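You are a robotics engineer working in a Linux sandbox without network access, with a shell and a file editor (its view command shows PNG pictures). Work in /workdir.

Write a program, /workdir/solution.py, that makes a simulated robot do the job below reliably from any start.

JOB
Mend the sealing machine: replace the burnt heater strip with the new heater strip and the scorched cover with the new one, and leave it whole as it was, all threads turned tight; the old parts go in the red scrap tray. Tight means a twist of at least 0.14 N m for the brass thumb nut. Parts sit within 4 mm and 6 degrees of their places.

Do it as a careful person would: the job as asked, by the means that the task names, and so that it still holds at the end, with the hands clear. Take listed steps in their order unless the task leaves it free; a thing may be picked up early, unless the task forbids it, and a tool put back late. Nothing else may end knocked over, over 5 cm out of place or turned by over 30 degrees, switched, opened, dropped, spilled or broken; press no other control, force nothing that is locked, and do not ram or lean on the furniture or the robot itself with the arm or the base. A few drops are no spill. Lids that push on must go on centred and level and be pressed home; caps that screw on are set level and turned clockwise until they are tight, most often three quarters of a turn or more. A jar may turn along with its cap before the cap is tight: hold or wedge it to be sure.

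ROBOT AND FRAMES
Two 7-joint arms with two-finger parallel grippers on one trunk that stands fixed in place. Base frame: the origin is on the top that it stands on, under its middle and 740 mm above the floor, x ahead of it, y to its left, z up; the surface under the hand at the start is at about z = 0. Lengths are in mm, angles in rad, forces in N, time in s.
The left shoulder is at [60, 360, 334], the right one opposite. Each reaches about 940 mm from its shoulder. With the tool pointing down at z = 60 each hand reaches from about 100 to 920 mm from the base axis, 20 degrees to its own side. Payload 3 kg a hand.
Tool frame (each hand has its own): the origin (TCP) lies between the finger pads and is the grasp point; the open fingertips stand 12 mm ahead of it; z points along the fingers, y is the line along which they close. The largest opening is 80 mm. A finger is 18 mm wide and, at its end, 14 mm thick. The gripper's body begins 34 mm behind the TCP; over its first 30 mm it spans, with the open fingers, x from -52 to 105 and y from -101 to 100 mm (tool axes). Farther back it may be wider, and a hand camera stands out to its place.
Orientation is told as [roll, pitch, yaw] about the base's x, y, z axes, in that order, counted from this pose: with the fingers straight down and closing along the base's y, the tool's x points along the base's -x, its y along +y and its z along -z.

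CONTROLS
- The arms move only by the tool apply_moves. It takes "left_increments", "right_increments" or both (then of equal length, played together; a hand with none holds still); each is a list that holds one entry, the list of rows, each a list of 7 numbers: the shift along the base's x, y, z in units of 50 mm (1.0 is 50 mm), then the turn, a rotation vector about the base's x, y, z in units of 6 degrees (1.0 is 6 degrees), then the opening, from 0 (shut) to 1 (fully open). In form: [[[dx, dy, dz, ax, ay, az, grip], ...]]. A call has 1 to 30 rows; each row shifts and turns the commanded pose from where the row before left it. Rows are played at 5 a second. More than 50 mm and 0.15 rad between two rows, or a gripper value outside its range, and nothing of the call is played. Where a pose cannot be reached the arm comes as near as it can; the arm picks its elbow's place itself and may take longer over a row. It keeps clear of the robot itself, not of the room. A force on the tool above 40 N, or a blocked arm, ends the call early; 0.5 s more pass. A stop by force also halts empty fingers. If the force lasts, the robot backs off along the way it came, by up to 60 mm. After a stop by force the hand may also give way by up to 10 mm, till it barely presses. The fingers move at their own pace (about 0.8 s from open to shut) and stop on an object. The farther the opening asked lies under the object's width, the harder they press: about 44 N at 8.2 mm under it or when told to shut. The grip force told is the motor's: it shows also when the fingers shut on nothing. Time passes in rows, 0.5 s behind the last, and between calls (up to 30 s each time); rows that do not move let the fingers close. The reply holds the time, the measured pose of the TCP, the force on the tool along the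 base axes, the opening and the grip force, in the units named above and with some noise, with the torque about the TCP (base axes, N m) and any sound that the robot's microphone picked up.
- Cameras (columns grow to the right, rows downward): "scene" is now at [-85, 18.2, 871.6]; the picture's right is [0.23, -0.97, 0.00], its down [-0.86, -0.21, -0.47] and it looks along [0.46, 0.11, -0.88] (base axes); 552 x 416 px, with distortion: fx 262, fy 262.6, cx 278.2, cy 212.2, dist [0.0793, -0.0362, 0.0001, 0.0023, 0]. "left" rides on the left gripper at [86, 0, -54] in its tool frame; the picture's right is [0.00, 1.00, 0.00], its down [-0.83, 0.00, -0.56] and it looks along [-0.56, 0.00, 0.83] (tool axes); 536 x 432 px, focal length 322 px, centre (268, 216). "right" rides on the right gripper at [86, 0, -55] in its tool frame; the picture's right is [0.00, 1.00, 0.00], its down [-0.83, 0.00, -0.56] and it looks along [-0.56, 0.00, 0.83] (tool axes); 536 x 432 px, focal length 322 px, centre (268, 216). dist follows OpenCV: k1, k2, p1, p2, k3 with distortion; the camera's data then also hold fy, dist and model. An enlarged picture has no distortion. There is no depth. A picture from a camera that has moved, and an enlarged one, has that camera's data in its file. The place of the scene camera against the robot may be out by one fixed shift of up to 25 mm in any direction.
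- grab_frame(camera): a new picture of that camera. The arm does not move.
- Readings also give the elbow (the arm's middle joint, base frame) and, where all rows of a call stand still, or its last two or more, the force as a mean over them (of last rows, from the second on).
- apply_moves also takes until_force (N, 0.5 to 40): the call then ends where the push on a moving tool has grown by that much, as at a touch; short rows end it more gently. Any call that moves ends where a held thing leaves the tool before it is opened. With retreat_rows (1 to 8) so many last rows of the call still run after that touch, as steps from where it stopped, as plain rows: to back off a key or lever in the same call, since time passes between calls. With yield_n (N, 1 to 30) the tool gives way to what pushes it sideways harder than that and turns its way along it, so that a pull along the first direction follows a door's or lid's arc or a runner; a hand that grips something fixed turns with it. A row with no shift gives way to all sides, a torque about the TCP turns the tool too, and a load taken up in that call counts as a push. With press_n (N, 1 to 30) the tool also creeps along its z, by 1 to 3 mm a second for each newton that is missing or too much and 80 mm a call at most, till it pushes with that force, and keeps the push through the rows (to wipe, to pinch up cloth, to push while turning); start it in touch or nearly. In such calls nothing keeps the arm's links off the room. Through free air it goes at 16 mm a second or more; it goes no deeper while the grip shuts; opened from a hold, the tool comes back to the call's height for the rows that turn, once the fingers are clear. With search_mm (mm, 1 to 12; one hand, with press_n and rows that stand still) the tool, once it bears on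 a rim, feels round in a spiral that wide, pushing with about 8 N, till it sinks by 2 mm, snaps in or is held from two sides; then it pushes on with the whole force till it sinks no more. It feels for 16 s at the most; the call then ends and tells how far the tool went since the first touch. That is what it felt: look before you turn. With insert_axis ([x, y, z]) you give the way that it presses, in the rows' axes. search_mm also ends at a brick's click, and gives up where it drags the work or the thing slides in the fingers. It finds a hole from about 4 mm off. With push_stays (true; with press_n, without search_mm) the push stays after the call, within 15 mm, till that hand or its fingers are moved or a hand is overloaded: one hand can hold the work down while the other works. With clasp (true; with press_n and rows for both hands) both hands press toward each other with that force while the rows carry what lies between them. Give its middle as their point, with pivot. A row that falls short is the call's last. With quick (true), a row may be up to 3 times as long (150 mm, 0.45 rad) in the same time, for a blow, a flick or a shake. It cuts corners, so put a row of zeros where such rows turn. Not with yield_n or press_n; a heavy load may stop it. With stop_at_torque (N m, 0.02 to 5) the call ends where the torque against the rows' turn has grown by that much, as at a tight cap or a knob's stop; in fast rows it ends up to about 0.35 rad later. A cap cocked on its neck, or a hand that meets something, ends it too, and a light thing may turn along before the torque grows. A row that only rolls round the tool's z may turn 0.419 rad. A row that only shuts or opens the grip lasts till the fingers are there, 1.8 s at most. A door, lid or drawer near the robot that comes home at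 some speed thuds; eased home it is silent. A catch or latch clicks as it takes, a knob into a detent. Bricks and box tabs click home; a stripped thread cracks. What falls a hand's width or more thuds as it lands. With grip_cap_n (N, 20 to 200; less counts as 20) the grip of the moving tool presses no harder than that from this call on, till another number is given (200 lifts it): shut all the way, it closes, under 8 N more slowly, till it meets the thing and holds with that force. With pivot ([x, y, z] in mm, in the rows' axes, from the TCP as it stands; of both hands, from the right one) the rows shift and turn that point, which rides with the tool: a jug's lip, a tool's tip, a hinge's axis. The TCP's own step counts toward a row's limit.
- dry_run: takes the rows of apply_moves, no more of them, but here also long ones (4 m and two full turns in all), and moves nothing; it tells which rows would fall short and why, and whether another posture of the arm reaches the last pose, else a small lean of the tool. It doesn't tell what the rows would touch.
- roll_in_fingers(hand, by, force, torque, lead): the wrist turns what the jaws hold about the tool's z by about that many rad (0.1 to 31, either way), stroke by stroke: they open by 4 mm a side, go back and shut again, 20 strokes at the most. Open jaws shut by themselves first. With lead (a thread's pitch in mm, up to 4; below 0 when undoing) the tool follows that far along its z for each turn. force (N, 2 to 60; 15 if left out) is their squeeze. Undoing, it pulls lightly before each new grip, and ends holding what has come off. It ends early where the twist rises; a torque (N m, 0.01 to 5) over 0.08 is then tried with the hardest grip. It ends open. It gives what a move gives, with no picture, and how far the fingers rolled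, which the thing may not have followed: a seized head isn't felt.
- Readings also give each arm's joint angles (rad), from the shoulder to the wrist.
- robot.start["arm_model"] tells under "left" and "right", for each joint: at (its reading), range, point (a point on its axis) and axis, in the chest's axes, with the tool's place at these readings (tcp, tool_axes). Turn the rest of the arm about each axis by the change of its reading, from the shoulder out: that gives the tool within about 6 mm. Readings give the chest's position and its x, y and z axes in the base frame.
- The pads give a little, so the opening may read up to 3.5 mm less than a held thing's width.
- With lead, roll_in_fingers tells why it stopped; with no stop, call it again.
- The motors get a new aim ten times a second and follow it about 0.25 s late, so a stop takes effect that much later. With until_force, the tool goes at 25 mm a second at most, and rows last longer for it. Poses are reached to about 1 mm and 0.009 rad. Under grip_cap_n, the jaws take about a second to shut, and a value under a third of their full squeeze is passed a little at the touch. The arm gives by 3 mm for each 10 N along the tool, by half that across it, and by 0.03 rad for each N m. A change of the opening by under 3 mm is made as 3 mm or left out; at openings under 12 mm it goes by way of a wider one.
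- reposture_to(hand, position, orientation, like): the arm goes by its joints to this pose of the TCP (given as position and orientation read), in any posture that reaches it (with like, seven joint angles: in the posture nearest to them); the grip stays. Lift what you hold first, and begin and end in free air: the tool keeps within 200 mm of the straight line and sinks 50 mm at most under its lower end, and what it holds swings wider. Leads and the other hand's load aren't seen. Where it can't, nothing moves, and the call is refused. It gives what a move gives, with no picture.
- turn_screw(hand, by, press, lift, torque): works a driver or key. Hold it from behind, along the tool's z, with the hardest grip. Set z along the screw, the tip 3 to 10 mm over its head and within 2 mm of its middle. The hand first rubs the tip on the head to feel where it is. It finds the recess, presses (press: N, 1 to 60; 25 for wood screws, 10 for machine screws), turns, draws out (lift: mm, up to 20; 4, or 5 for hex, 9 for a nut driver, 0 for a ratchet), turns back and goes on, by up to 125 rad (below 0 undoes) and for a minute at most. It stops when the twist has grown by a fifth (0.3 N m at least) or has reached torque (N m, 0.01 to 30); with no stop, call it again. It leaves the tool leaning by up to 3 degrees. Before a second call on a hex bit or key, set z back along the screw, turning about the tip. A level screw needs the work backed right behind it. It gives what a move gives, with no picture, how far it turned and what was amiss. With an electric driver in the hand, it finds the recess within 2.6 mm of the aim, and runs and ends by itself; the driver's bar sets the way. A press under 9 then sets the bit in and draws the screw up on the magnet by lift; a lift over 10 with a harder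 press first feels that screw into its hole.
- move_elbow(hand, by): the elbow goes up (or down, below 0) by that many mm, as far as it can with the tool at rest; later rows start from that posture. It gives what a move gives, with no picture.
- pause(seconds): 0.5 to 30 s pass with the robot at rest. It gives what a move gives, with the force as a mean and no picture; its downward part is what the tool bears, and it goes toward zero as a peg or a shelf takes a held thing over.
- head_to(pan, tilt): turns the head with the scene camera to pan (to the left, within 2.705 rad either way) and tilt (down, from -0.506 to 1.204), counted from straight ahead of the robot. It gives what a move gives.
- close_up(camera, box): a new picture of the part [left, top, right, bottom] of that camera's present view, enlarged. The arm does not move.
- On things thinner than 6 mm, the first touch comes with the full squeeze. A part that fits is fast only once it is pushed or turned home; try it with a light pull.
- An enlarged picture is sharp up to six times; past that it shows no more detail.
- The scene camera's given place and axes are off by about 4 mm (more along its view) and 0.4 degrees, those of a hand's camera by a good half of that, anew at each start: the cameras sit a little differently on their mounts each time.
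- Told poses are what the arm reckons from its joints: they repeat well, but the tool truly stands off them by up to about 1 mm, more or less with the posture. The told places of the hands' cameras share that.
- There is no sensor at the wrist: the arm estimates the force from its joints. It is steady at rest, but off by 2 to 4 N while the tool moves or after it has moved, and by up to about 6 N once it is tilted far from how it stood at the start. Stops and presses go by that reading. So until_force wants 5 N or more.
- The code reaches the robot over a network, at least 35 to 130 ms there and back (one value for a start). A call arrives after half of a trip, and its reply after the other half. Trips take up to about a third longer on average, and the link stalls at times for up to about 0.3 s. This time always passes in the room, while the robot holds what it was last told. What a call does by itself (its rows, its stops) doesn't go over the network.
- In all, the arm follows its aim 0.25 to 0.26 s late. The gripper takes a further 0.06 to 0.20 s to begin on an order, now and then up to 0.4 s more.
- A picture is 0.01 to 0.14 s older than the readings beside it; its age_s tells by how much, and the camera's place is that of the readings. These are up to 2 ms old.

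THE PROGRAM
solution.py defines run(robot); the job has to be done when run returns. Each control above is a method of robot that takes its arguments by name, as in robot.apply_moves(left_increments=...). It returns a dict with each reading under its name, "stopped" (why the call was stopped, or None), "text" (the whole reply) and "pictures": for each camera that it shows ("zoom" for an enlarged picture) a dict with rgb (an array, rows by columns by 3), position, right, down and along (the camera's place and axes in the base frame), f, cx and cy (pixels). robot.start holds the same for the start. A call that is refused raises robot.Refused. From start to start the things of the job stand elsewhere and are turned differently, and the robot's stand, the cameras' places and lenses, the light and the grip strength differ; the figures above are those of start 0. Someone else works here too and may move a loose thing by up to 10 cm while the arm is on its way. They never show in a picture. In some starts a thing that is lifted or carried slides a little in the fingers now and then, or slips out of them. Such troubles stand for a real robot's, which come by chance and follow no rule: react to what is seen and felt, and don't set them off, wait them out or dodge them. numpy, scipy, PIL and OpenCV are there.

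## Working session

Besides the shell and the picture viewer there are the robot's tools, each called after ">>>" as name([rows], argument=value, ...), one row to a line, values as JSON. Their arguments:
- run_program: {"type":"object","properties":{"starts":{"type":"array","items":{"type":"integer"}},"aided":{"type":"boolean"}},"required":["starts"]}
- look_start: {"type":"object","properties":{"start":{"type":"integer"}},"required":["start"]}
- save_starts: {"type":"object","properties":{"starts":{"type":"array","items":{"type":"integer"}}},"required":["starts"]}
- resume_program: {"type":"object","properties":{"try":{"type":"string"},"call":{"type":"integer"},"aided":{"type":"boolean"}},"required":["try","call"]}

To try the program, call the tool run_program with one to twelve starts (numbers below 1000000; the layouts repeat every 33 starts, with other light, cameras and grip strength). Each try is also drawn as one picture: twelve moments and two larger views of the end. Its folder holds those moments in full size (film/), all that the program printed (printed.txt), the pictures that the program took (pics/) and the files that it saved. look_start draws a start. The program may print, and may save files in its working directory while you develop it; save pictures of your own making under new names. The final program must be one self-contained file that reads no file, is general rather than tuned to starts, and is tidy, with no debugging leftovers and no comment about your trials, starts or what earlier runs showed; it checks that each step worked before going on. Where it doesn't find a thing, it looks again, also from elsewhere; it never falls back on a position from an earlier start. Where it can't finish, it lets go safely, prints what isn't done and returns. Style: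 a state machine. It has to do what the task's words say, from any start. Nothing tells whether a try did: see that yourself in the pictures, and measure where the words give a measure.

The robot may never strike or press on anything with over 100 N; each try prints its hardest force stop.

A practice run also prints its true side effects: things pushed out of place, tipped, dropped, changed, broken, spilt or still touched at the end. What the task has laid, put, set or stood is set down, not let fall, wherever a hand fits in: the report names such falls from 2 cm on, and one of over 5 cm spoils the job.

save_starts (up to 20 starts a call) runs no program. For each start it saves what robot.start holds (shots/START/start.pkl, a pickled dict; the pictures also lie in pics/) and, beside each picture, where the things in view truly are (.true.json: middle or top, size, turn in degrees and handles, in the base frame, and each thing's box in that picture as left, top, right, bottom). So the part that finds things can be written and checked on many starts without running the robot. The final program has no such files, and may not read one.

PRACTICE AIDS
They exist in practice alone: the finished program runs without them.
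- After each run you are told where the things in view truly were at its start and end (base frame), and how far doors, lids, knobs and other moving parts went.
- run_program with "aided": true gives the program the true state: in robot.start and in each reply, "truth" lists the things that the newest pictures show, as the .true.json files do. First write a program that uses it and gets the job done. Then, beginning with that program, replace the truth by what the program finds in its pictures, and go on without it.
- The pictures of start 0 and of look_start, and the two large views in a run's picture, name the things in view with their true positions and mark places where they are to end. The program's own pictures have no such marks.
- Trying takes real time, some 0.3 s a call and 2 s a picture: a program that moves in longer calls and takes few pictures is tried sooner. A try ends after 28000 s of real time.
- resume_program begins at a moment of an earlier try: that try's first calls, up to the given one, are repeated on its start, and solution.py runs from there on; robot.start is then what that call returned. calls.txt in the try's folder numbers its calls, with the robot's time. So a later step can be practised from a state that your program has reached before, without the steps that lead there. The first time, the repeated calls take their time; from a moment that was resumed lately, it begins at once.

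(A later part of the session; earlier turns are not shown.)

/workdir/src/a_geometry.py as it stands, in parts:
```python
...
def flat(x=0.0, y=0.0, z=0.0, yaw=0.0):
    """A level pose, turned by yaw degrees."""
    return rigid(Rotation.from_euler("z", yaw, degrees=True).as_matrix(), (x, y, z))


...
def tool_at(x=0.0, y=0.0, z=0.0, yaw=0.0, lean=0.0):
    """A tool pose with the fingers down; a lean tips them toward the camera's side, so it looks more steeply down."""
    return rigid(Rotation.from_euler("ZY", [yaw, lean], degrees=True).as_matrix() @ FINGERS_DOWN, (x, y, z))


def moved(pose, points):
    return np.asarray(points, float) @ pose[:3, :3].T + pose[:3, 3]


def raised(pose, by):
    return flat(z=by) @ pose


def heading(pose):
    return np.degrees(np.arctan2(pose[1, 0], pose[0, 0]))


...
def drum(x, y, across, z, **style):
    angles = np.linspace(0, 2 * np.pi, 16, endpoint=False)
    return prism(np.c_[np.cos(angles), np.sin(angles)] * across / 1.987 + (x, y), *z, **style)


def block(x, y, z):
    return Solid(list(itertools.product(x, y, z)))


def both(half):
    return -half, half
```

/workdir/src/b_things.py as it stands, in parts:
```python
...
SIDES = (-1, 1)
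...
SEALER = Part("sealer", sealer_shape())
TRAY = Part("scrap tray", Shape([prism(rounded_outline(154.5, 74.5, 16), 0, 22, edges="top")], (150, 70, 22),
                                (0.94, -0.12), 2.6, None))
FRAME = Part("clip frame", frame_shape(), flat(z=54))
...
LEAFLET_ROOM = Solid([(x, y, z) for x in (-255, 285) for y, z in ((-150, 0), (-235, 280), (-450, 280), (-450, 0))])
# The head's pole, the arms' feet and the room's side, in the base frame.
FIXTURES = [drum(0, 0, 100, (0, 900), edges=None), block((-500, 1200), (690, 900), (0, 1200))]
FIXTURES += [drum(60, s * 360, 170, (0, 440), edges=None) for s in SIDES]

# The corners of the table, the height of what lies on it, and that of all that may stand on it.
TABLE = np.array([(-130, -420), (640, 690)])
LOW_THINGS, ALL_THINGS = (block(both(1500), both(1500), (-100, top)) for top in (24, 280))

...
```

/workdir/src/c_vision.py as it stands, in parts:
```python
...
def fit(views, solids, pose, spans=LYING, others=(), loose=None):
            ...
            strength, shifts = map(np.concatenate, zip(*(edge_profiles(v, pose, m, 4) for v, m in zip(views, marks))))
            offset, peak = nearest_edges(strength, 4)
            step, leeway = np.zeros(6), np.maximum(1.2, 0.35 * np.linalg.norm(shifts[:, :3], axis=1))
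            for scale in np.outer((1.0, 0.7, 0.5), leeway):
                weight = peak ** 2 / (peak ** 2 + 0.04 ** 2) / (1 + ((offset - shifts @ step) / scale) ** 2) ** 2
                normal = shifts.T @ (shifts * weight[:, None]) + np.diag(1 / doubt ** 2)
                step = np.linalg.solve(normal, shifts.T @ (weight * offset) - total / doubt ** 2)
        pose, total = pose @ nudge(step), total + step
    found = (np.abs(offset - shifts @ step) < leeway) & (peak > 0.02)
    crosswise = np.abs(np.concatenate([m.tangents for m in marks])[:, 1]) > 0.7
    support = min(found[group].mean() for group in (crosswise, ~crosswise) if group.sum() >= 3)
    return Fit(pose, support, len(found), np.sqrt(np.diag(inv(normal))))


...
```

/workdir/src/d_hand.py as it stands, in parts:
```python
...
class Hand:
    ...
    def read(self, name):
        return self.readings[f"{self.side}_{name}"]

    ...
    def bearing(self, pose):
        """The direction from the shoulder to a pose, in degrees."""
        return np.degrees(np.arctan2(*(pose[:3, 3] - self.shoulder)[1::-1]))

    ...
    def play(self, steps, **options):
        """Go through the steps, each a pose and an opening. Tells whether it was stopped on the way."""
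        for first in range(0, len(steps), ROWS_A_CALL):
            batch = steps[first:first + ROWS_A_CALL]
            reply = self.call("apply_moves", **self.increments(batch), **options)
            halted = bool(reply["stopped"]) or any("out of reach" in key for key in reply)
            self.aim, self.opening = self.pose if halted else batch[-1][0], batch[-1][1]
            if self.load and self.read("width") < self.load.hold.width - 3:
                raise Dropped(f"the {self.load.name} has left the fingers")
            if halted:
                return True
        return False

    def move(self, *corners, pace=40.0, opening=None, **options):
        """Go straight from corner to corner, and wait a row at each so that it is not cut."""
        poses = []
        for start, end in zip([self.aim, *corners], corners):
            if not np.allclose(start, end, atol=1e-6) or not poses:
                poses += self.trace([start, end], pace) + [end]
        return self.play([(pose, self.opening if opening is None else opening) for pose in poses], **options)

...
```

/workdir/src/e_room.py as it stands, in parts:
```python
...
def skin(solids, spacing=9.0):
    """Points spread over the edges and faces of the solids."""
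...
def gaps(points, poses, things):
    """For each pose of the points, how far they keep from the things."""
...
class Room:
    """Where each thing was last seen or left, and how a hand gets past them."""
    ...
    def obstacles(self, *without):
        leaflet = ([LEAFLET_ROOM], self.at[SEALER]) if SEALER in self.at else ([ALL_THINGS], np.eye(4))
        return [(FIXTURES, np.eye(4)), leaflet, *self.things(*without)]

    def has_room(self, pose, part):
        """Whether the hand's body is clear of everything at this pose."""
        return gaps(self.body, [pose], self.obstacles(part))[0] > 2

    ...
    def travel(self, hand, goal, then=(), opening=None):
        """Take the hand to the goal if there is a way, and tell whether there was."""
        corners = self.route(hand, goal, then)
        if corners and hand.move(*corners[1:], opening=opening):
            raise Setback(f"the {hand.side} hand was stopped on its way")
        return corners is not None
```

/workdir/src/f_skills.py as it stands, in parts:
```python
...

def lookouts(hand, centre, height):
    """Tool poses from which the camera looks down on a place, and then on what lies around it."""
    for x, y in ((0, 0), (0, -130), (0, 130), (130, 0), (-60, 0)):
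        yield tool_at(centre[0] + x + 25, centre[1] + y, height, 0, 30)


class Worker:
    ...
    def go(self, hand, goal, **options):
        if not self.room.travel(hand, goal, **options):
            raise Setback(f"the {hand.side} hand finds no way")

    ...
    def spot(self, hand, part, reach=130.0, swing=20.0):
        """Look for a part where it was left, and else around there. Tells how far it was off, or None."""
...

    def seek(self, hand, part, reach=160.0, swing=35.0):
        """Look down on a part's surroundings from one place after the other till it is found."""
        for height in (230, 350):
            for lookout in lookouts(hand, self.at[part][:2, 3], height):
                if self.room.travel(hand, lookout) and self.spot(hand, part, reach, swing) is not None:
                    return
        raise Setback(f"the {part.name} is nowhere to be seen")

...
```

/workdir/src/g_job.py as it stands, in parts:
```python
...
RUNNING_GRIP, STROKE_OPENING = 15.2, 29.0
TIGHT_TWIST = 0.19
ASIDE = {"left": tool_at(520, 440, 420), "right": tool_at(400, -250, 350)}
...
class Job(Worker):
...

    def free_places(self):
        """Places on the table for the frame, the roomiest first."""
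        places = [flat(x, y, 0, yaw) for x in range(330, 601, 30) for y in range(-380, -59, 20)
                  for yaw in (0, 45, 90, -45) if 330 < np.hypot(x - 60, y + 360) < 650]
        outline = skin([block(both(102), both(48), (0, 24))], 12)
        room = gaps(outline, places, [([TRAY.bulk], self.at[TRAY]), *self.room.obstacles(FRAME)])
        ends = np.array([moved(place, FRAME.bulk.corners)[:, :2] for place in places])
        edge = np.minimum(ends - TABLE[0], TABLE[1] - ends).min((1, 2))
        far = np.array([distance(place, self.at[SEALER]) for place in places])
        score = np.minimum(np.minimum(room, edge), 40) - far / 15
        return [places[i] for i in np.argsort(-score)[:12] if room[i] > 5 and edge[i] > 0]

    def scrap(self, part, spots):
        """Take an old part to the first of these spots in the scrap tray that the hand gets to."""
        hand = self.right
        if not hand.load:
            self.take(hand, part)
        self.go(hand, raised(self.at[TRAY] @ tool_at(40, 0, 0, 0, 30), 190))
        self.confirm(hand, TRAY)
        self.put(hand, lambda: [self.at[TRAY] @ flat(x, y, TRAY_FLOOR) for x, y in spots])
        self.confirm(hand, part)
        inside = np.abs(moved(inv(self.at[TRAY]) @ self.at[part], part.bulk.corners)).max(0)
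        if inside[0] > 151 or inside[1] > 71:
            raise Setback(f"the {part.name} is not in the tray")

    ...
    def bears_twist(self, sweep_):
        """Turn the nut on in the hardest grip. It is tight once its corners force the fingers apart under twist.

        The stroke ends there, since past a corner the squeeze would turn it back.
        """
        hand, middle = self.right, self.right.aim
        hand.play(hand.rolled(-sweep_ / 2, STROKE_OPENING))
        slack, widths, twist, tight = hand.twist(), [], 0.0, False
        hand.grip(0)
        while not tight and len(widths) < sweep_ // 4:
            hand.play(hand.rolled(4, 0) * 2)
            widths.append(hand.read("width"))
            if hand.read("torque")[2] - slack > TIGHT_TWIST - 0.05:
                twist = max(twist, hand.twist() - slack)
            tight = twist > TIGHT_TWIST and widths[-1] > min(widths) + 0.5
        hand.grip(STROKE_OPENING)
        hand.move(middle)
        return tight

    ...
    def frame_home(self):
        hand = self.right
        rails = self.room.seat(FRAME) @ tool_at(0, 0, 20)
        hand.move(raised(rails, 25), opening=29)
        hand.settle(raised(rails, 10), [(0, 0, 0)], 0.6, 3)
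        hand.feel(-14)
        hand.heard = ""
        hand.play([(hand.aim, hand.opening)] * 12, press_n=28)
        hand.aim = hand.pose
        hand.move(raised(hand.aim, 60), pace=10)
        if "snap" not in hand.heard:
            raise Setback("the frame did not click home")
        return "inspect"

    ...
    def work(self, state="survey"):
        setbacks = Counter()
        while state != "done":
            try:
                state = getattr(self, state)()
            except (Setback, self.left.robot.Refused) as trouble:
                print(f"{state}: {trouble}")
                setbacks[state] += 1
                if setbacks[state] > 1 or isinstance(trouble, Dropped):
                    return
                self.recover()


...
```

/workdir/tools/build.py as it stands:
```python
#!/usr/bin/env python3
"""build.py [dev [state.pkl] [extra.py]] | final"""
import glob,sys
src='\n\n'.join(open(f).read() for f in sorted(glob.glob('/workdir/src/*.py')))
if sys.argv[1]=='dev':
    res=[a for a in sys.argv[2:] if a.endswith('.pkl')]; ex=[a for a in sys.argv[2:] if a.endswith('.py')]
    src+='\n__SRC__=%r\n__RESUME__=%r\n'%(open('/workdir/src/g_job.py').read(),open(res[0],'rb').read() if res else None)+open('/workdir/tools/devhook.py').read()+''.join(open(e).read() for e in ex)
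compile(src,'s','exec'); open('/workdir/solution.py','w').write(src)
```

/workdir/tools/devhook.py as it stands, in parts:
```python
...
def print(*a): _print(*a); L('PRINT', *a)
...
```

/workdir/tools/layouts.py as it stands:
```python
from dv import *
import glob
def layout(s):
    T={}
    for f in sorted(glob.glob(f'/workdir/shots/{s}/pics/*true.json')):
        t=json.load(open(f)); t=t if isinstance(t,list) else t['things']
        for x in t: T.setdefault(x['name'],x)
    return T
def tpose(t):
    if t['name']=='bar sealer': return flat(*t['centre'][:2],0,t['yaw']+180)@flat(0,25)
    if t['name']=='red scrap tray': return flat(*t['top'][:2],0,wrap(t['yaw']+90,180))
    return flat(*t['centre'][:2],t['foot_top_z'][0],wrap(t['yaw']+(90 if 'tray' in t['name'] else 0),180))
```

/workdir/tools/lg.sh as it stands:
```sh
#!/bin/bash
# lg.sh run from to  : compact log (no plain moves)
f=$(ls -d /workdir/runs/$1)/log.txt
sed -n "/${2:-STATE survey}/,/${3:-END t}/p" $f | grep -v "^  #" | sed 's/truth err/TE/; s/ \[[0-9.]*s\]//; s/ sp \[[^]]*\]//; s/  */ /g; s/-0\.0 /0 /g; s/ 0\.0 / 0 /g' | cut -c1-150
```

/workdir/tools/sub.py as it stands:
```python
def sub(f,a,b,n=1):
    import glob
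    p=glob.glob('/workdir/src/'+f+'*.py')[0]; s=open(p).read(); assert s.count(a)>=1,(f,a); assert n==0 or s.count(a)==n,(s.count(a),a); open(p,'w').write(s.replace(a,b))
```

```bash
cd /workdir; cat > /tmp/p.py <<'E'
import sys; sys.path.insert(0,'/workdir/tools')
from sub import sub
sub('c','''    found = (np.abs(offset - shifts @ step) < leeway) & (peak > 0.02)''','''    found = (np.abs(offset - shifts @ step) < np.maximum(leeway, np.minimum(2.2 * leeway - 1.2, 3))) & (peak > 0.02)''')
sub('b','''# The head's pole, the arms' feet and the room's side, in the base frame.
FIXTURES = [drum(0, 0, 100, (0, 900), edges=None), block((-500, 1200), (690, 900), (0, 1200))]
FIXTURES += [drum(60, s * 360, 170, (0, 440), edges=None) for s in SIDES]
''','''# The walls behind and beside the table, the head's pole and the arms' feet, in the base frame.
FIXTURES = [block((640, 900), both(900), (0, 1200)), block(both(900), (690, 900), (0, 1200))]
FIXTURES += [drum(0, 0, 100, (0, 900), edges=None), *(drum(60, s * 360, 170, (0, 440), edges=None) for s in SIDES)]
''')
sub('b','''# The corners of the table, the height of what lies on it, and that of all that may stand on it.
TABLE = np.array([(-130, -420), (640, 690)])
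''','''# How far the table reaches to the right of the robot and of the sealer; the height of what lies on it, and that of
# all that may stand on it.
TABLE_RIGHT = (420.0, 530.0)
''')
sub('d','''            self.aim, self.opening = self.pose if halted else batch[-1][0], batch[-1][1]
''','''            self.aim, self.opening = batch[-1]
            if halted or np.linalg.norm((self.pose - self.aim)[:3, 3]) > 5:
                self.aim = self.pose
''')
sub('f','''def lookouts(hand, centre, height):
    """Tool poses from which the camera looks down on a place, and then on what lies around it."""
    for x, y in ((0, 0), (0, -130), (0, 130), (130, 0), (-60, 0)):
        yield tool_at(centre[0] + x + 25, centre[1] + y, height, 0, 30)
''','''def lookouts(hand, place, away):
    """Tool poses from which the camera looks at a place from that far away, the steepest views first."""
    for lean, yaw in itertools.product((30, 10, -10), (0, hand.bearing(place))):
        tool = tool_at(yaw=yaw, lean=lean)
        yield flat(*place[:3, 3] - moved(tool @ hand.mount, (0, 0, away))) @ tool
''')
sub('f','''        for height in (230, 350):
            for lookout in lookouts(hand, self.at[part][:2, 3], height):
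                if self.room.travel(hand, lookout) and self.spot(hand, part, reach, swing) is not None:
                    return
''','''        for away, shift in itertools.product((320, 440), ((0, 0), (0, -130), (0, 130), (130, 0), (-100, 0))):
            if self.look_at(hand, flat(*shift) @ self.at[part], away):
                if self.spot(hand, part, reach, swing) is not None:
                    return
''')
sub('f','''    def seek(''','''    def look_at(self, hand, place, away):
        """Turn the hand's camera on a place. Tells whether the hand got there."""
        return any(self.room.has_room(pose) and self.room.travel(hand, pose) for pose in lookouts(hand, place, away))

    def seek(''')
sub('e','def has_room(self, pose, part):','def has_room(self, pose, part=None):')
s=open('/workdir/src/g_job.py').read()
a=s.index('    def free_places('); b=s.index('    def scrap(')
s=s[:a]+'''    def free_places(self):
        """Places on the table for the frame, the best first: roomy, and neither near the arm's foot nor the wall."""
        edge = min(-TABLE_RIGHT[0], self.at[SEALER][1, 3] - TABLE_RIGHT[1])
        places = [flat(x, y, 0, yaw) for x in range(370, 551, 30) for y in range(-480, -99, 15) for yaw in (0, 90)]
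        outline = skin([block(both(102), both(48), (0, 24))], 12)
        room = gaps(outline, places, [([TRAY.bulk], self.at[TRAY]), *self.room.obstacles(FRAME)])
        room = np.minimum(room, [moved(place, FRAME.bulk.corners)[:, 1].min() - edge for place in places])
        awkward = [abs(place[0, 3] - 460) / 6 + heading(place) / 6 - place[1, 3] / 30 for place in places]
        return [places[i] for i in np.argsort(awkward - np.minimum(room, 35))[:12] if room[i] > 5]

'''+s[b:]
s=s.replace('TIGHT_TWIST = 0.19','TIGHT_TWIST = 0.14')
s=s.replace('''        self.go(hand, raised(self.at[TRAY] @ tool_at(40, 0, 0, 0, 30), 190))
''','''        self.look_at(hand, self.at[TRAY] @ flat(15), 280)
''')
s=s.replace('''        hand.aim = hand.pose
        hand.move(raised(hand.aim, 60), pace=10)''','''        hand.move(raised(hand.aim, 70), pace=10)''')
s=s.replace("if setbacks[state] > 1 or","if setbacks[state] > 2 or")
s=s.replace('''            if hand.read("torque")[2] - slack > TIGHT_TWIST - 0.05:
                twist = max(twist, hand.twist() - slack)
''','''            if twist < TIGHT_TWIST < hand.read("torque")[2] - slack:
                twist = hand.twist() - slack
''')
open('/workdir/src/g_job.py','w').write(s)
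E
python3 /tmp/p.py; cat > /tmp/t.py <<'E'
import os; os.environ['PARTS']='abcdefg'
from layouts import *
class J(Job):
    def __init__(s): s.room=Room(); s.at=s.room.at
for n in range(33):
    T=layout(n); j=J(); j.at[SEALER]=tpose(T['bar sealer']); t=T['red scrap tray']; t.setdefault('top',t.get('centre')); j.at[TRAY]=tpose(t)
    print(n,[(int(p[0,3]),int(p[1,3]),int(heading(p))) for p in j.free_places()[:2]],end='; ')
E
cd tools; PYTHONPATH=$PYTHONPATH:. python3 /tmp/t.py; cd ..; tools/build.py dev
```

```text
0 [(460, -330, 0), (460, -345, 0)]; 1 [(460, -285, 0), (460, -300, 0)]; 2 [(460, -345, 0), (460, -360, 0)]; 3 [(460, -345, 0), (460, -360, 0)]; 4 [(460, -315, 0), (460, -330, 0)]; 5 [(460, -315, 0), (460, -330, 0)]; 6 [(460, -315, 0), (460, -300, 0)]; 7 [(460, -285, 0), (460, -300, 0)]; 8 [(460, -360, 0), (460, -345, 0)]; 9 [(460, -255, 0), (460, -270, 0)]; 10 [(460, -315, 0), (460, -330, 0)]; 11 [(460, -315, 0), (460, -330, 0)]; 12 [(460, -285, 0), (460, -300, 0)]; 13 [(460, -345, 0), (460, -360, 0)]; 14 [(460, -345, 0), (460, -360, 0)]; 15 [(460, -315, 0), (460, -330, 0)]; 16 [(460, -345, 0), (460, -360, 0)]; 17 [(460, -285, 0), (460, -300, 0)]; 18 [(460, -330, 0), (460, -345, 0)]; 19 [(460, -330, 0), (460, -345, 0)]; 20 [(460, -330, 0), (460, -345, 0)]; 21 [(460, -300, 0), (460, -315, 0)]; 22 [(460, -360, 0), (460, -345, 0)]; 23 [(460, -375, 0), (460, -390, 0)]; 24 [(460, -375, 0), (430, -375, 0)]; 25 [(460, -345, 0), (460, -360, 0)]; 26 [(460, -330, 0), (460, -345, 0)]; 27 [(460, -345, 0), (460, -360, 0)]; 28 [(460, -330, 0), (460, -345, 0)]; 29 [(460, -270, 0), (460, -285, 0)]; 30 [(460, -315, 0), (460, -330, 0)]; 31 [(460, -420, 0), (490, -420, 0)]; 32 [(460, -420, 0), (460, -405, 0)]; 
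```

>>> run_program(starts=[1,3,9,13,24,32], aided=true)

```text
start 1: the program ran to its end; ended at 352 s after 174 calls; force stops 0; side effects: old heater is still touched; picture: runs/026_start1/film.png
truly, at the start (base frame, mm): bar sealer middle [286.0, 125.0, 44.0], turned -90.0 degrees; new heater strip middle [331.0, 453.0, 21.0], turned 5.0 degrees; new cover middle [325.0, 515.0, 15.0], turned 5.0 degrees; clip frame middle [261.0, 125.0, 66.0], turned -90.0 degrees; brass thumb nut middle [262.0, 253.0, 74.0], turned -90.0 degrees; brass thumb nut middle [260.0, -3.0, 74.0], turned -90.0 degrees; burnt heater strip middle [261.0, 125.0, 65.0], turned -90.0 degrees; scorched cover middle [261.0, 125.0, 61.0], turned -90.0 degrees; red scrap tray top [294.0, -122.0, 6.0], turned -90.0 degrees; bar sealer arm middle [383.0, 124.0, 122.0], turned to 135.0 degrees (shut 0.0, open 135.0); sealer leaflet middle [572.0, 156.0, 133.0], turned -90.0 degrees; spares tray middle [327.0, 489.0, 9.0], turned -85.0 degrees; red scrap tray middle [294.0, -122.0, 12.0], turned -90.0 degrees
truly, at the end (base frame, mm): bar sealer middle [286.0, 124.0, 44.0], turned -91.0 degrees; new heater strip middle [331.0, 453.0, 21.0], turned 5.0 degrees; new cover middle [325.0, 515.0, 15.0], turned 5.0 degrees; clip frame middle [460.0, -285.0, 12.0], turned 180.0 degrees; brass thumb nut middle [301.0, 42.0, 59.0], turned 112.0 degrees; brass thumb nut middle [317.0, -6.0, 59.0], turned -158.0 degrees; burnt heater strip middle [369.0, -122.0, 187.0], turned 180.0 degrees; scorched cover middle [296.0, -155.0, 15.0], turned 179.0 degrees; red scrap tray top [294.0, -122.0, 6.0], turned -90.0 degrees; red scrap tray middle [294.0, -122.0, 12.0],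 turned -90.0 degrees; bar sealer arm middle [383.0, 124.0, 122.0], turned to 135.0 degrees (shut 0.0, open 135.0); sealer leaflet middle [572.0, 156.0, 133.0], turned -90.0 degrees
truly, parts that move: bar sealer arm turns from 0 (shut) to 135 (open) degrees: 135 at the start, 135 to 135 on the way, 135 at the end
old_strip_out: there is no room for the burnt strip
old_strip_out: there is no room for the burnt strip
old_strip_out: there is no room for the burnt strip
t 352.2

start 3: the program ran to its end; ended at 404 s after 196 calls; force stops 0; side effects: old heater is still touched; picture: runs/026_start3/film.png
truly, at the start (base frame, mm): bar sealer middle [236.0, 151.0, 44.0], turned -87.0 degrees; new heater strip middle [295.0, 435.0, 21.0], turned -6.0 degrees; new cover middle [302.0, 496.0, 15.0], turned -6.0 degrees; clip frame middle [212.0, 149.0, 66.0], turned -87.0 degrees; brass thumb nut middle [204.0, 277.0, 74.0], turned -87.0 degrees; brass thumb nut middle [219.0, 21.0, 74.0], turned -87.0 degrees; burnt heater strip middle [212.0, 149.0, 65.0], turned -87.0 degrees; scorched cover middle [212.0, 149.0, 61.0], turned -87.0 degrees; red scrap tray top [372.0, -163.0, 6.0], turned -95.0 degrees; sealer leaflet middle [519.0, 156.0, 133.0], turned -90.0 degrees; spares tray middle [299.0, 471.0, 9.0], turned -96.0 degrees; bar sealer arm middle [333.0, 156.0, 122.0], turned to 135.0 degrees (shut 0.0, open 135.0)
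truly, at the end (base frame, mm): bar sealer middle [236.0, 150.0, 44.0], turned -87.0 degrees; new heater strip middle [295.0, 435.0, 21.0], turned -6.0 degrees; new cover middle [302.0, 496.0, 15.0], turned -6.0 degrees; clip frame middle [460.0, -344.0, 12.0], turned -180.0 degrees; brass thumb nut middle [254.0, 68.0, 59.0], turned 85.0 degrees; brass thumb nut middle [274.0, 23.0, 59.0], turned -155.0 degrees; burnt heater strip middle [382.0, -163.0, 195.0], turned 180.0 degrees; scorched cover middle [420.0, -200.0, 15.0], turned 175.0 degrees; red scrap tray top [372.0, -163.0, 6.0], turned -95.0 degrees; red scrap tray middle [372.0, -163.0, 12.0], turned -95.0 degrees; bar sealer arm middle [333.0, 156.0, 122.0], turned to 135.0 degrees (shut 0.0, open 135.0); sealer leaflet middle [519.0, 156.0, 133.0], turned -90.0 degrees
truly, parts that move: bar sealer arm turns from 0 (shut) to 135 (open) degrees: 135 at the start, 135 to 135 on the way, 135 at the end
old_strip_out: there is no room for the burnt strip
old_strip_out: there is no room for the burnt strip
old_strip_out: there is no room for the burnt strip
t 403.6

start 9: the program ran to its end; ended at 361 s after 176 calls; force stops 0; side effects: old heater is still touched; picture: runs/026_start9/film.png
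truly, at the start (base frame, mm): bar sealer middle [270.0, 158.0, 44.0], turned -90.0 degrees; new heater strip middle [265.0, 436.0, 21.0], turned -3.0 degrees; new cover middle [269.0, 498.0, 15.0], turned -3.0 degrees; clip frame middle [245.0, 158.0, 66.0], turned -90.0 degrees; brass thumb nut middle [245.0, 286.0, 74.0], turned -90.0 degrees; brass thumb nut middle [245.0, 30.0, 74.0], turned -90.0 degrees; burnt heater strip middle [245.0, 158.0, 65.0], turned -90.0 degrees; scorched cover middle [245.0, 158.0, 61.0], turned -90.0 degrees; red scrap tray top [239.0, -97.0, 6.0], turned -86.0 degrees; sealer leaflet middle [571.0, 151.0, 133.0], turned -91.0 degrees; bar sealer arm middle [367.0, 158.0, 122.0], turned to 135.0 degrees (shut 0.0, open 135.0); spares tray middle [267.0, 472.0, 9.0], turned -93.0 degrees; red scrap tray middle [239.0, -97.0, 12.0], turned -86.0 degrees
truly, at the end (base frame, mm): bar sealer middle [270.0, 158.0, 44.0], turned -90.0 degrees; new heater strip middle [265.0, 436.0, 21.0], turned -3.0 degrees; new cover middle [269.0, 498.0, 15.0], turned -3.0 degrees; clip frame middle [460.0, -256.0, 12.0], turned -180.0 degrees; brass thumb nut middle [284.0, 74.0, 59.0], turned 66.0 degrees; brass thumb nut middle [301.0, 29.0, 59.0], turned -157.0 degrees; burnt heater strip middle [314.0, -101.0, 183.0], turned 180.0 degrees; scorched cover middle [269.0, -130.0, 15.0], turned -177.0 degrees; red scrap tray top [239.0, -97.0, 6.0], turned -86.0 degrees; red scrap tray middle [239.0, -97.0, 12.0], turned -86.0 degrees; bar sealer arm middle [367.0, 158.0, 122.0], turned to 135.0 degrees (shut 0.0, open 135.0); sealer leaflet middle [571.0, 151.0, 133.0], turned -91.0 degrees
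truly, parts that move: bar sealer arm turns from 0 (shut) to 135 (open) degrees: 135 at the start, 135 to 135 on the way, 135 at the end
old_strip_out: there is no room for the burnt strip
old_strip_out: there is no room for the burnt strip
old_strip_out: there is no room for the burnt strip
t 360.9

start 13: the program ran to its end; ended at 666 s after 419 calls; force stops 0; side effects: none; picture: runs/026_start13/film.png
truly, at the start (base frame, mm): bar sealer middle [290.0, 135.0, 44.0], turned -94.0 degrees; new heater strip middle [266.0, 462.0, 21.0], turned -17.0 degrees; new cover middle [284.0, 522.0, 15.0], turned -17.0 degrees; clip frame middle [265.0, 137.0, 66.0], turned -94.0 degrees; brass thumb nut middle [275.0, 265.0, 74.0], turned -94.0 degrees; brass thumb nut middle [256.0, 9.0, 74.0], turned -94.0 degrees; burnt heater strip middle [265.0, 137.0, 65.0], turned -94.0 degrees; scorched cover middle [265.0, 137.0, 61.0], turned -94.0 degrees; red scrap tray top [239.0, -157.0, 6.0], turned -99.0 degrees; sealer leaflet middle [526.0, 155.0, 133.0], turned -92.0 degrees; bar sealer arm middle [387.0, 128.0, 122.0], turned to 135.0 degrees (shut 0.0, open 135.0); spares tray middle [277.0, 497.0, 9.0], turned -107.0 degrees
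truly, at the end (base frame, mm): bar sealer middle [288.0, 134.0, 44.0], turned -93.0 degrees; new heater strip middle [263.0, 135.0, 65.0], turned -93.0 degrees; new cover middle [284.0, 522.0, 15.0], turned -17.0 degrees; clip frame middle [461.0, -345.0, 12.0], turned -180.0 degrees; brass thumb nut middle [270.0, 263.0, 79.0], turned -90.0 degrees; brass thumb nut middle [311.0, 3.0, 59.0], turned -160.0 degrees; burnt heater strip middle [242.0, -132.0, 9.0], turned 171.0 degrees; scorched cover middle [261.0, -195.0, 15.0], turned 171.0 degrees; red scrap tray top [239.0, -157.0, 6.0], turned -99.0 degrees; bar sealer arm middle [385.0, 129.0, 122.0], turned to 135.0 degrees (shut 0.0, open 135.0); spares tray middle [277.0, 497.0, 9.0], turned -107.0 degrees; sealer leaflet middle [526.0, 155.0, 133.0], turned -92.0 degrees; red scrap tray middle [239.0, -157.0, 12.0], turned -99.0 degrees
truly, parts that move: bar sealer arm turns from 0 (shut) to 135 (open) degrees: 135 at the start, 135 to 135 on the way, 135 at the end
left_nut_on: the left nut does not go onto its stud
left_nut_on: the left nut has left the fingers
t 666.3

start 24: the program ran to its end; ended at 364 s after 185 calls; force stops 0; side effects: old heater is still touched; picture: runs/026_start24/film.png
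truly, at the start (base frame, mm): bar sealer middle [225.0, 91.0, 44.0], turned -90.0 degrees; new heater strip middle [309.0, 404.0, 21.0], turned -2.0 degrees; new cover middle [312.0, 466.0, 15.0], turned -2.0 degrees; clip frame middle [200.0, 91.0, 66.0], turned -90.0 degrees; brass thumb nut middle [201.0, 219.0, 74.0], turned -90.0 degrees; brass thumb nut middle [200.0, -37.0, 74.0], turned -90.0 degrees; burnt heater strip middle [200.0, 91.0, 65.0], turned -90.0 degrees; scorched cover middle [200.0, 91.0, 61.0], turned -90.0 degrees; red scrap tray top [289.0, -214.0, 6.0], turned -90.0 degrees; sealer leaflet middle [455.0, 102.0, 133.0], turned -92.0 degrees; bar sealer arm middle [322.0, 91.0, 122.0], turned to 135.0 degrees (shut 0.0, open 135.0); spares tray middle [311.0, 440.0, 9.0], turned -92.0 degrees; red scrap tray middle [289.0, -214.0, 12.0], turned -90.0 degrees
truly, at the end (base frame, mm): bar sealer middle [226.0, 91.0, 44.0], turned -90.0 degrees; new heater strip middle [309.0, 404.0, 21.0], turned -2.0 degrees; new cover middle [312.0, 466.0, 15.0], turned -2.0 degrees; clip frame middle [460.0, -375.0, 12.0], turned -180.0 degrees; brass thumb nut middle [241.0, 7.0, 59.0], turned 149.0 degrees; brass thumb nut middle [256.0, -38.0, 59.0], turned -157.0 degrees; burnt heater strip middle [364.0, -217.0, 186.0], turned 179.0 degrees; scorched cover middle [318.0, -248.0, 15.0], turned 179.0 degrees; red scrap tray top [289.0, -214.0, 6.0], turned -90.0 degrees; red scrap tray middle [289.0, -214.0, 12.0], turned -90.0 degrees; bar sealer arm middle [323.0, 90.0, 122.0], turned to 135.0 degrees (shut 0.0, open 135.0); sealer leaflet middle [455.0, 102.0, 133.0], turned -92.0 degrees
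truly, parts that move: bar sealer arm turns from 0 (shut) to 135 (open) degrees: 135 at the start, 135 to 135 on the way, 135 at the end
old_strip_out: there is no room for the burnt strip
old_strip_out: there is no room for the burnt strip
old_strip_out: there is no room for the burnt strip
t 363.5

start 32: the program ran to its end; ended at 341 s after 167 calls; force stops 0; side effects: old heater is still touched; picture: runs/026_start32/film.png
truly, at the start (base frame, mm): bar sealer middle [220.0, 58.0, 44.0], turned -90.0 degrees; new cover middle [282.0, 422.0, 15.0], turned 2.0 degrees; clip frame middle [195.0, 58.0, 66.0], turned -90.0 degrees; scorched cover middle [195.0, 58.0, 61.0], turned -90.0 degrees; red scrap tray top [299.0, -262.0, 6.0], turned -85.0 degrees; sealer leaflet middle [529.0, 58.0, 133.0], turned -89.0 degrees; bar sealer arm middle [317.0, 58.0, 122.0], turned to 135.0 degrees (shut 0.0, open 135.0); spares tray middle [283.0, 396.0, 9.0], turned -88.0 degrees
truly, at the end (base frame, mm): bar sealer middle [220.0, 58.0, 44.0], turned -90.0 degrees; new cover middle [282.0, 422.0, 15.0], turned 2.0 degrees; clip frame middle [460.0, -419.0, 12.0], turned 180.0 degrees; brass thumb nut middle [234.0, -26.0, 59.0], turned 158.0 degrees; brass thumb nut middle [251.0, -72.0, 59.0], turned -157.0 degrees; burnt heater strip middle [375.0, -260.0, 184.0], turned 180.0 degrees; scorched cover middle [301.0, -298.0, 15.0], turned -175.0 degrees; red scrap tray top [299.0, -262.0, 6.0], turned -85.0 degrees; red scrap tray middle [299.0, -262.0, 12.0], turned -85.0 degrees; bar sealer arm middle [317.0, 58.0, 122.0], turned to 135.0 degrees (shut 0.0, open 135.0); sealer leaflet middle [529.0, 58.0, 133.0], turned -89.0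 degrees
truly, parts that move: bar sealer arm turns from 0 (shut) to 135 (open) degrees: 135 at the start, 135 to 135 on the way, 135 at the end
old_strip_out: there is no room for the burnt strip
old_strip_out: there is no room for the burnt strip
old_strip_out: there is no room for the burnt strip
t 340.7
```

```bash
cd /workdir; tools/lg.sh '026_start1' 'STATE old_strip_out' | head -40 | cut -c1-220; grep -h dry runs/026_start1/log.txt | tail -3; echo; tools/lg.sh '026_start13' 'STATE new_strip_on' | grep -v "fit left nut" | head -90
```

```text
== STATE old_strip_out call 153 t 318.1
 < route right -> [301. 41. 164.] [281. 87. 164.] [261. 132. 164.] [261. 132. 144.]
 fit sealer pic [26] d (0.7 -0.1 -0.4 | 0 0 -0.46) s0.89 n136 TE [ 0.2 0.9 -0.4] 0.23 tilt 0
 < spot right sealer -> 1.88
 fit sealer pic [27] d (-0.2 0.2 -0.4 | 0 0.0 0.15) s0.90 n180 TE [-0. 0.7 -0.4] 0.38 tilt 0
 < spot right sealer -> 0.66
 fit sealer pic [28] d (0.1 -0.3 -0.4 | 0 0 -0.07) s0.93 n139 TE [ 0.3 0.8 -0.4] 0.31 tilt 0
 < spot right sealer -> 0.49
 < close_in right burnt strip -> True
 < close_on right burnt strip -> True
 < route right -> [260. 90. 224.] [109. -83. 224.] [ 336. -123. 224.] [ 336. -123. 193.]
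 fit burnt strip pic [29] d (-1.0 -0.1 -0.4 | 0 0.0 -0.18) s0.97 n140 TE [-0. -0.3 -0.2] 0.05 tilt 0
 fit scrap tray pic [29] d (-0.6 0.3 -0.8 | 0 0.0 0.12) s0.96 n90 TE [ 0.8 1. -0.8] -0.42 tilt None
 < spot right scrap tray -> 0.93
PRINT old_strip_out: there is no room for the burnt strip
== STATE old_strip_out call 168 t 344.9
 < route right -> [ 336. -123. 193.] [ 335. -123. 193.] [ 335. -123. 193.] [ 335. -123. 193.]
 fit burnt strip pic [30] d (0 0 -0.2 | 0 0.1 -0.03) s0.97 n140 TE [-0.4 -0.4 -0.4] -0.04 tilt 0
 fit scrap tray pic [30] d (-0.5 0.1 -0.8 | 0 0.0 -0.09) s0.98 n91 TE [ 0.3 1.2 -0.8] -0.51 tilt None
 < spot right scrap tray -> 0.76
PRINT old_strip_out: there is no room for the burnt strip
== STATE old_strip_out call 171 t 347.9
 < route right -> [ 335. -123. 193.] [ 310. -250. 193.] [ 334. -122. 193.] [ 334. -122. 193.]
 fit burnt strip pic [31] d (0.0 0 0.1 | 0 0 -0.03) s0.97 n140 TE [-0.9 0.1 -0.7] -0.07 tilt 0
 fit scrap tray pic [31] d (0.5 -0.1 -0.5 | 0 0 0.09) s1.00 n90 TE [ 0.8 1.1 -0.5] -0.42 tilt None
 < spot right scrap tray -> 0.73
PRINT old_strip_out: there is no room for the burnt strip
END t 352.2 calls 174 cpu 11.171707821

== STATE new_strip_on call 192 t 384.9
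 < route left -> [330. 460. 320.] [302. 460. 210.] [275. 460. 100.] [275. 460. 100.]
 fit new strip pic [37] d (-0.8 -0.4 0.2 | 0 0.0 -0.03) s1.00 n250 TE [0.8 0.2 0.2] 0.21 tilt 0
 < spot left new strip -> 0.99
 fit new strip pic [38] d (-0.7 -0.1 0.2 | 0 0 -0.00) s1.00 n222 TE [0.1 0.3 0.2] 0.21 tilt 0
 < spot left new strip -> 0.7
 fit new strip pic [39] d (0 0.3 0 | 0 0 0.05) s1.00 n180 TE [ 0.2 0.6 -0. ] 0.26 tilt 0
 < spot left new strip -> 0.4
 < close_in left new strip -> True
 < close_on left new strip -> True
 < route left -> [233. 472. 200.] [298. 326. 200.] [243. 174. 200.] [243. 174. 109.]
 fit new strip pic [40] d (0.1 0 0.7 | 0 -0.5 0.07) s0.97 n163 TE [ 0.4 -0.4 2.4] -0.09 tilt 1
 fit sealer pic [40] d (-0.6 -0.8 -0.2 | 0 0 0.23) s0.87 n233 TE [ 1. -0.6 -0.2] -0.16 tilt 0
 < spot left sealer -> 1.62
 < lower_onto left -> 0.86
 fit new strip pic [41] d (0.8 -0.1 0.7 | 0 0.0 -0.33) s1.00 n244 TE [ 0.9 -0.7 0.7] 0.50 tilt 0
 < spot left new strip -> 1.63
 < route left -> [266. 129. 185.] [393. 285. 303.] [520. 440. 420.] [520. 440. 420.]
== STATE left_nut_on call 221 t 438.4
 < route right -> [ 400. -250. 350.] [ 349. -100. 251.] [299. 50. 152.] [299. 50. 152.]
 < spot right left nut -> 0.91
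 < spot right left nut -> 0.59
 < spot right left nut -> 0.16
 < close_in right left nut -> True
 < close_on right left nut -> True
 < route right -> [298. 50. 141.] [227. 150. 141.] [275. 264. 141.] [275. 264. 113.]
 < over_stud left nut -> [ 65.94 245.94]
 fit sealer pic [45, 47] d (0.6 0.9 -0.6 | 0 0 -0.29) s0.76 n435 TE [ 0.2 0. -0.6] -0.46 tilt 0
 fit - pic [46, 48] d (0.1 0.3 0.5 | 0 0 0.00) s0.75 n108 
 < locate_stud left nut -> (274.9 264.5 67.0 | 0 0.0 85.54)
 < lower_onto right -> 5.3
 < route right -> [275. 264. 110.] [275. 264. 112.] [275. 264. 113.] [275. 264. 113.]
 < over_stud left nut -> [ 66.05 246.05]
 fit sealer pic [49, 51] d (-0.4 0.3 -0.5 | 0 0 0.31) s0.79 n440 TE [-0.2 -0.3 -0.5] -0.15 tilt 0
 fit - pic [50, 52] d (0 0 0.0 | 0 0 0.00) s0.54 n108 
 < locate_stud left nut -> (274.2 264.1 67.0 | 0 0.0 85.85)
 < lower_onto right -> 5.3
 < route right -> [274. 264. 110.] [274. 264. 112.] [274. 264. 113.] [274. 264. 113.]
 < over_stud left nut -> [ 65.87 245.87]
 fit sealer pic [53, 55] d (0.1 0.3 -0.5 | 0 0 0.09) s0.80 n434 TE [ 0.5 -0.2 -0.5] -0.06 tilt 0
 fit - pic [54, 56] d (0.0 0 0.1 | 0 0 -0.00) s0.67 n108 
 < locate_stud left nut -> (273.7 264.3 67.0 | 0 0.0 85.94)
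 < lower_onto right -> 5.3
 < route right -> [274. 264. 110.] [274. 264. 112.] [274. 264. 113.] [274. 264. 113.]
 < over_stud left nut -> [ 65.86 245.86]
 fit sealer pic [57, 59] d (-0.3 0.3 -0.4 | 0 0 0.14) s0.78 n434 TE [ 0.2 -0.5 -0.4] 0.07 tilt 0
 fit - pic [58, 60] d (0.0 0 0 | 0 0 -0.00) s0.62 n108 
 < locate_stud left nut -> (273.0 264.0 67.0 | 0 0.0 86.07)
 < lower_onto right -> 7.7
 < route right -> [274. 264. 133.] [273. 264. 133.] [273. 264. 133.] [273. 264. 113.]
 < over_stud left nut -> [ 65.73 245.73]
 fit sealer pic [61, 63] d (-0.1 -0.1 -0.4 | 0 0 0.12) s0.78 n437 TE [ 0.3 -0.6 -0.4] 0.19 tilt 0
 fit - pic [62, 64] d (0.1 0 -0.8 | 0 0 0.00) s0.79 n108 
 < locate_stud left nut -> (272.8 263.9 67.0 | 0 0.0 86.19)
 < lower_onto right -> 8.1
PRINT left_nut_on: the left nut does not go onto its stud
== STATE left_nut_on call 324 t 561.8
 < route right -> [273. 264. 133.] [273. 264. 133.] [273. 264. 133.] [273. 264. 113.]
 < over_stud left nut -> [ 65.7 245.7]
 fit sealer pic [65, 67] d (-0.1 0.3 -0.4 | 0 0 -0.01) s0.77 n435 TE [-0.1 -0.7 -0.4] 0.18 tilt 0
 fit - pic [66, 68] d (0.1 0 0.2 | 0 0 -0.00) s0.54 n108 
 < locate_stud left nut -> (272.5 263.8 67.0 | 0 0.0 86.18)
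 < lower_onto right -> 7.9
 < route right -> [272. 264. 113.] [273. 264. 113.] [273. 264. 113.] [273. 264. 113.]
 < over_stud left nut -> [ 65.64 245.64]
 fit sealer pic [69, 71] d (0.2 0.1 -0.2 | 0 0 0.27) s0.81 n437 TE [-0.2 0.5 -0.2] 0.45 tilt 0
 fit - pic [70, 72] d (-0.1 -0.1 -0.2 | 0 0 -0.00) s0.62 n108 
 < locate_stud left nut -> (271.9 263.9 67.0 | 0 0.0 86.45)
 < lower_onto right -> 8.0
 < route right -> [272. 264. 133.] [272. 264. 133.] [272. 264. 133.] [272. 264. 113.]
 < over_stud left nut -> [ 65.62 245.62]
 fit sealer pic [73, 75] d (-0.5 0.3 -0.3 | 0 0 -0.02) s0.80 n433 TE [ 0.5 0. -0.3] 0.43 tilt 0
 fit - pic [74, 76] d (0.0 0 -0.5 | 0 0 -0.00) s0.67 n108 
 < locate_stud left nut -> (271.6 263.6 67.0 | 0 0.0 86.43)
 < lower_onto right -> 8.0
 < route right -> [272. 264. 133.] [272. 264. 133.] [272. 264. 133.] [272. 264. 113.]
 < over_stud left nut -> [ 65.49 245.49]
 fit sealer pic [77, 79] d (0.1 0.3 -0.2 | 0 0 0.07) s0.78 n433 TE [ 0.3 0.2 -0.2] 0.50 tilt 0
 fit - pic [78, 80] d (0.0 0.1 0.2 | 0 0 -0.00) s0.62 n108 
 < locate_stud left nut -> (271.0 263.7 67.0 | 0 0.0 86.50)
 < lower_onto right -> 8.0
 < route right -> [271. 263. 133.] [271. 264. 133.] [271. 264. 133.] [271. 264. 113.]
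 < over_stud left nut -> [ 65.47 245.47]
 fit sealer pic [81, 83] d (-0.4 0.6 -0.5 | 0 0 0.29) s0.76 n433 TE [-0.3 0.3 -0.5] -0.21 tilt 0
 fit - pic [82, 84] d (-0.1 0 -0.2 | 0 0 -0.00) s0.67 n108 
 < locate_stud left nut -> (269.9 263.3 67.0 | 0 0.0 86.79)
 < lower_onto right -> 9.2
PRINT left_nut_on: the left nut has left the fingers
END t 666.3 calls 419 cpu 14.85119877
```

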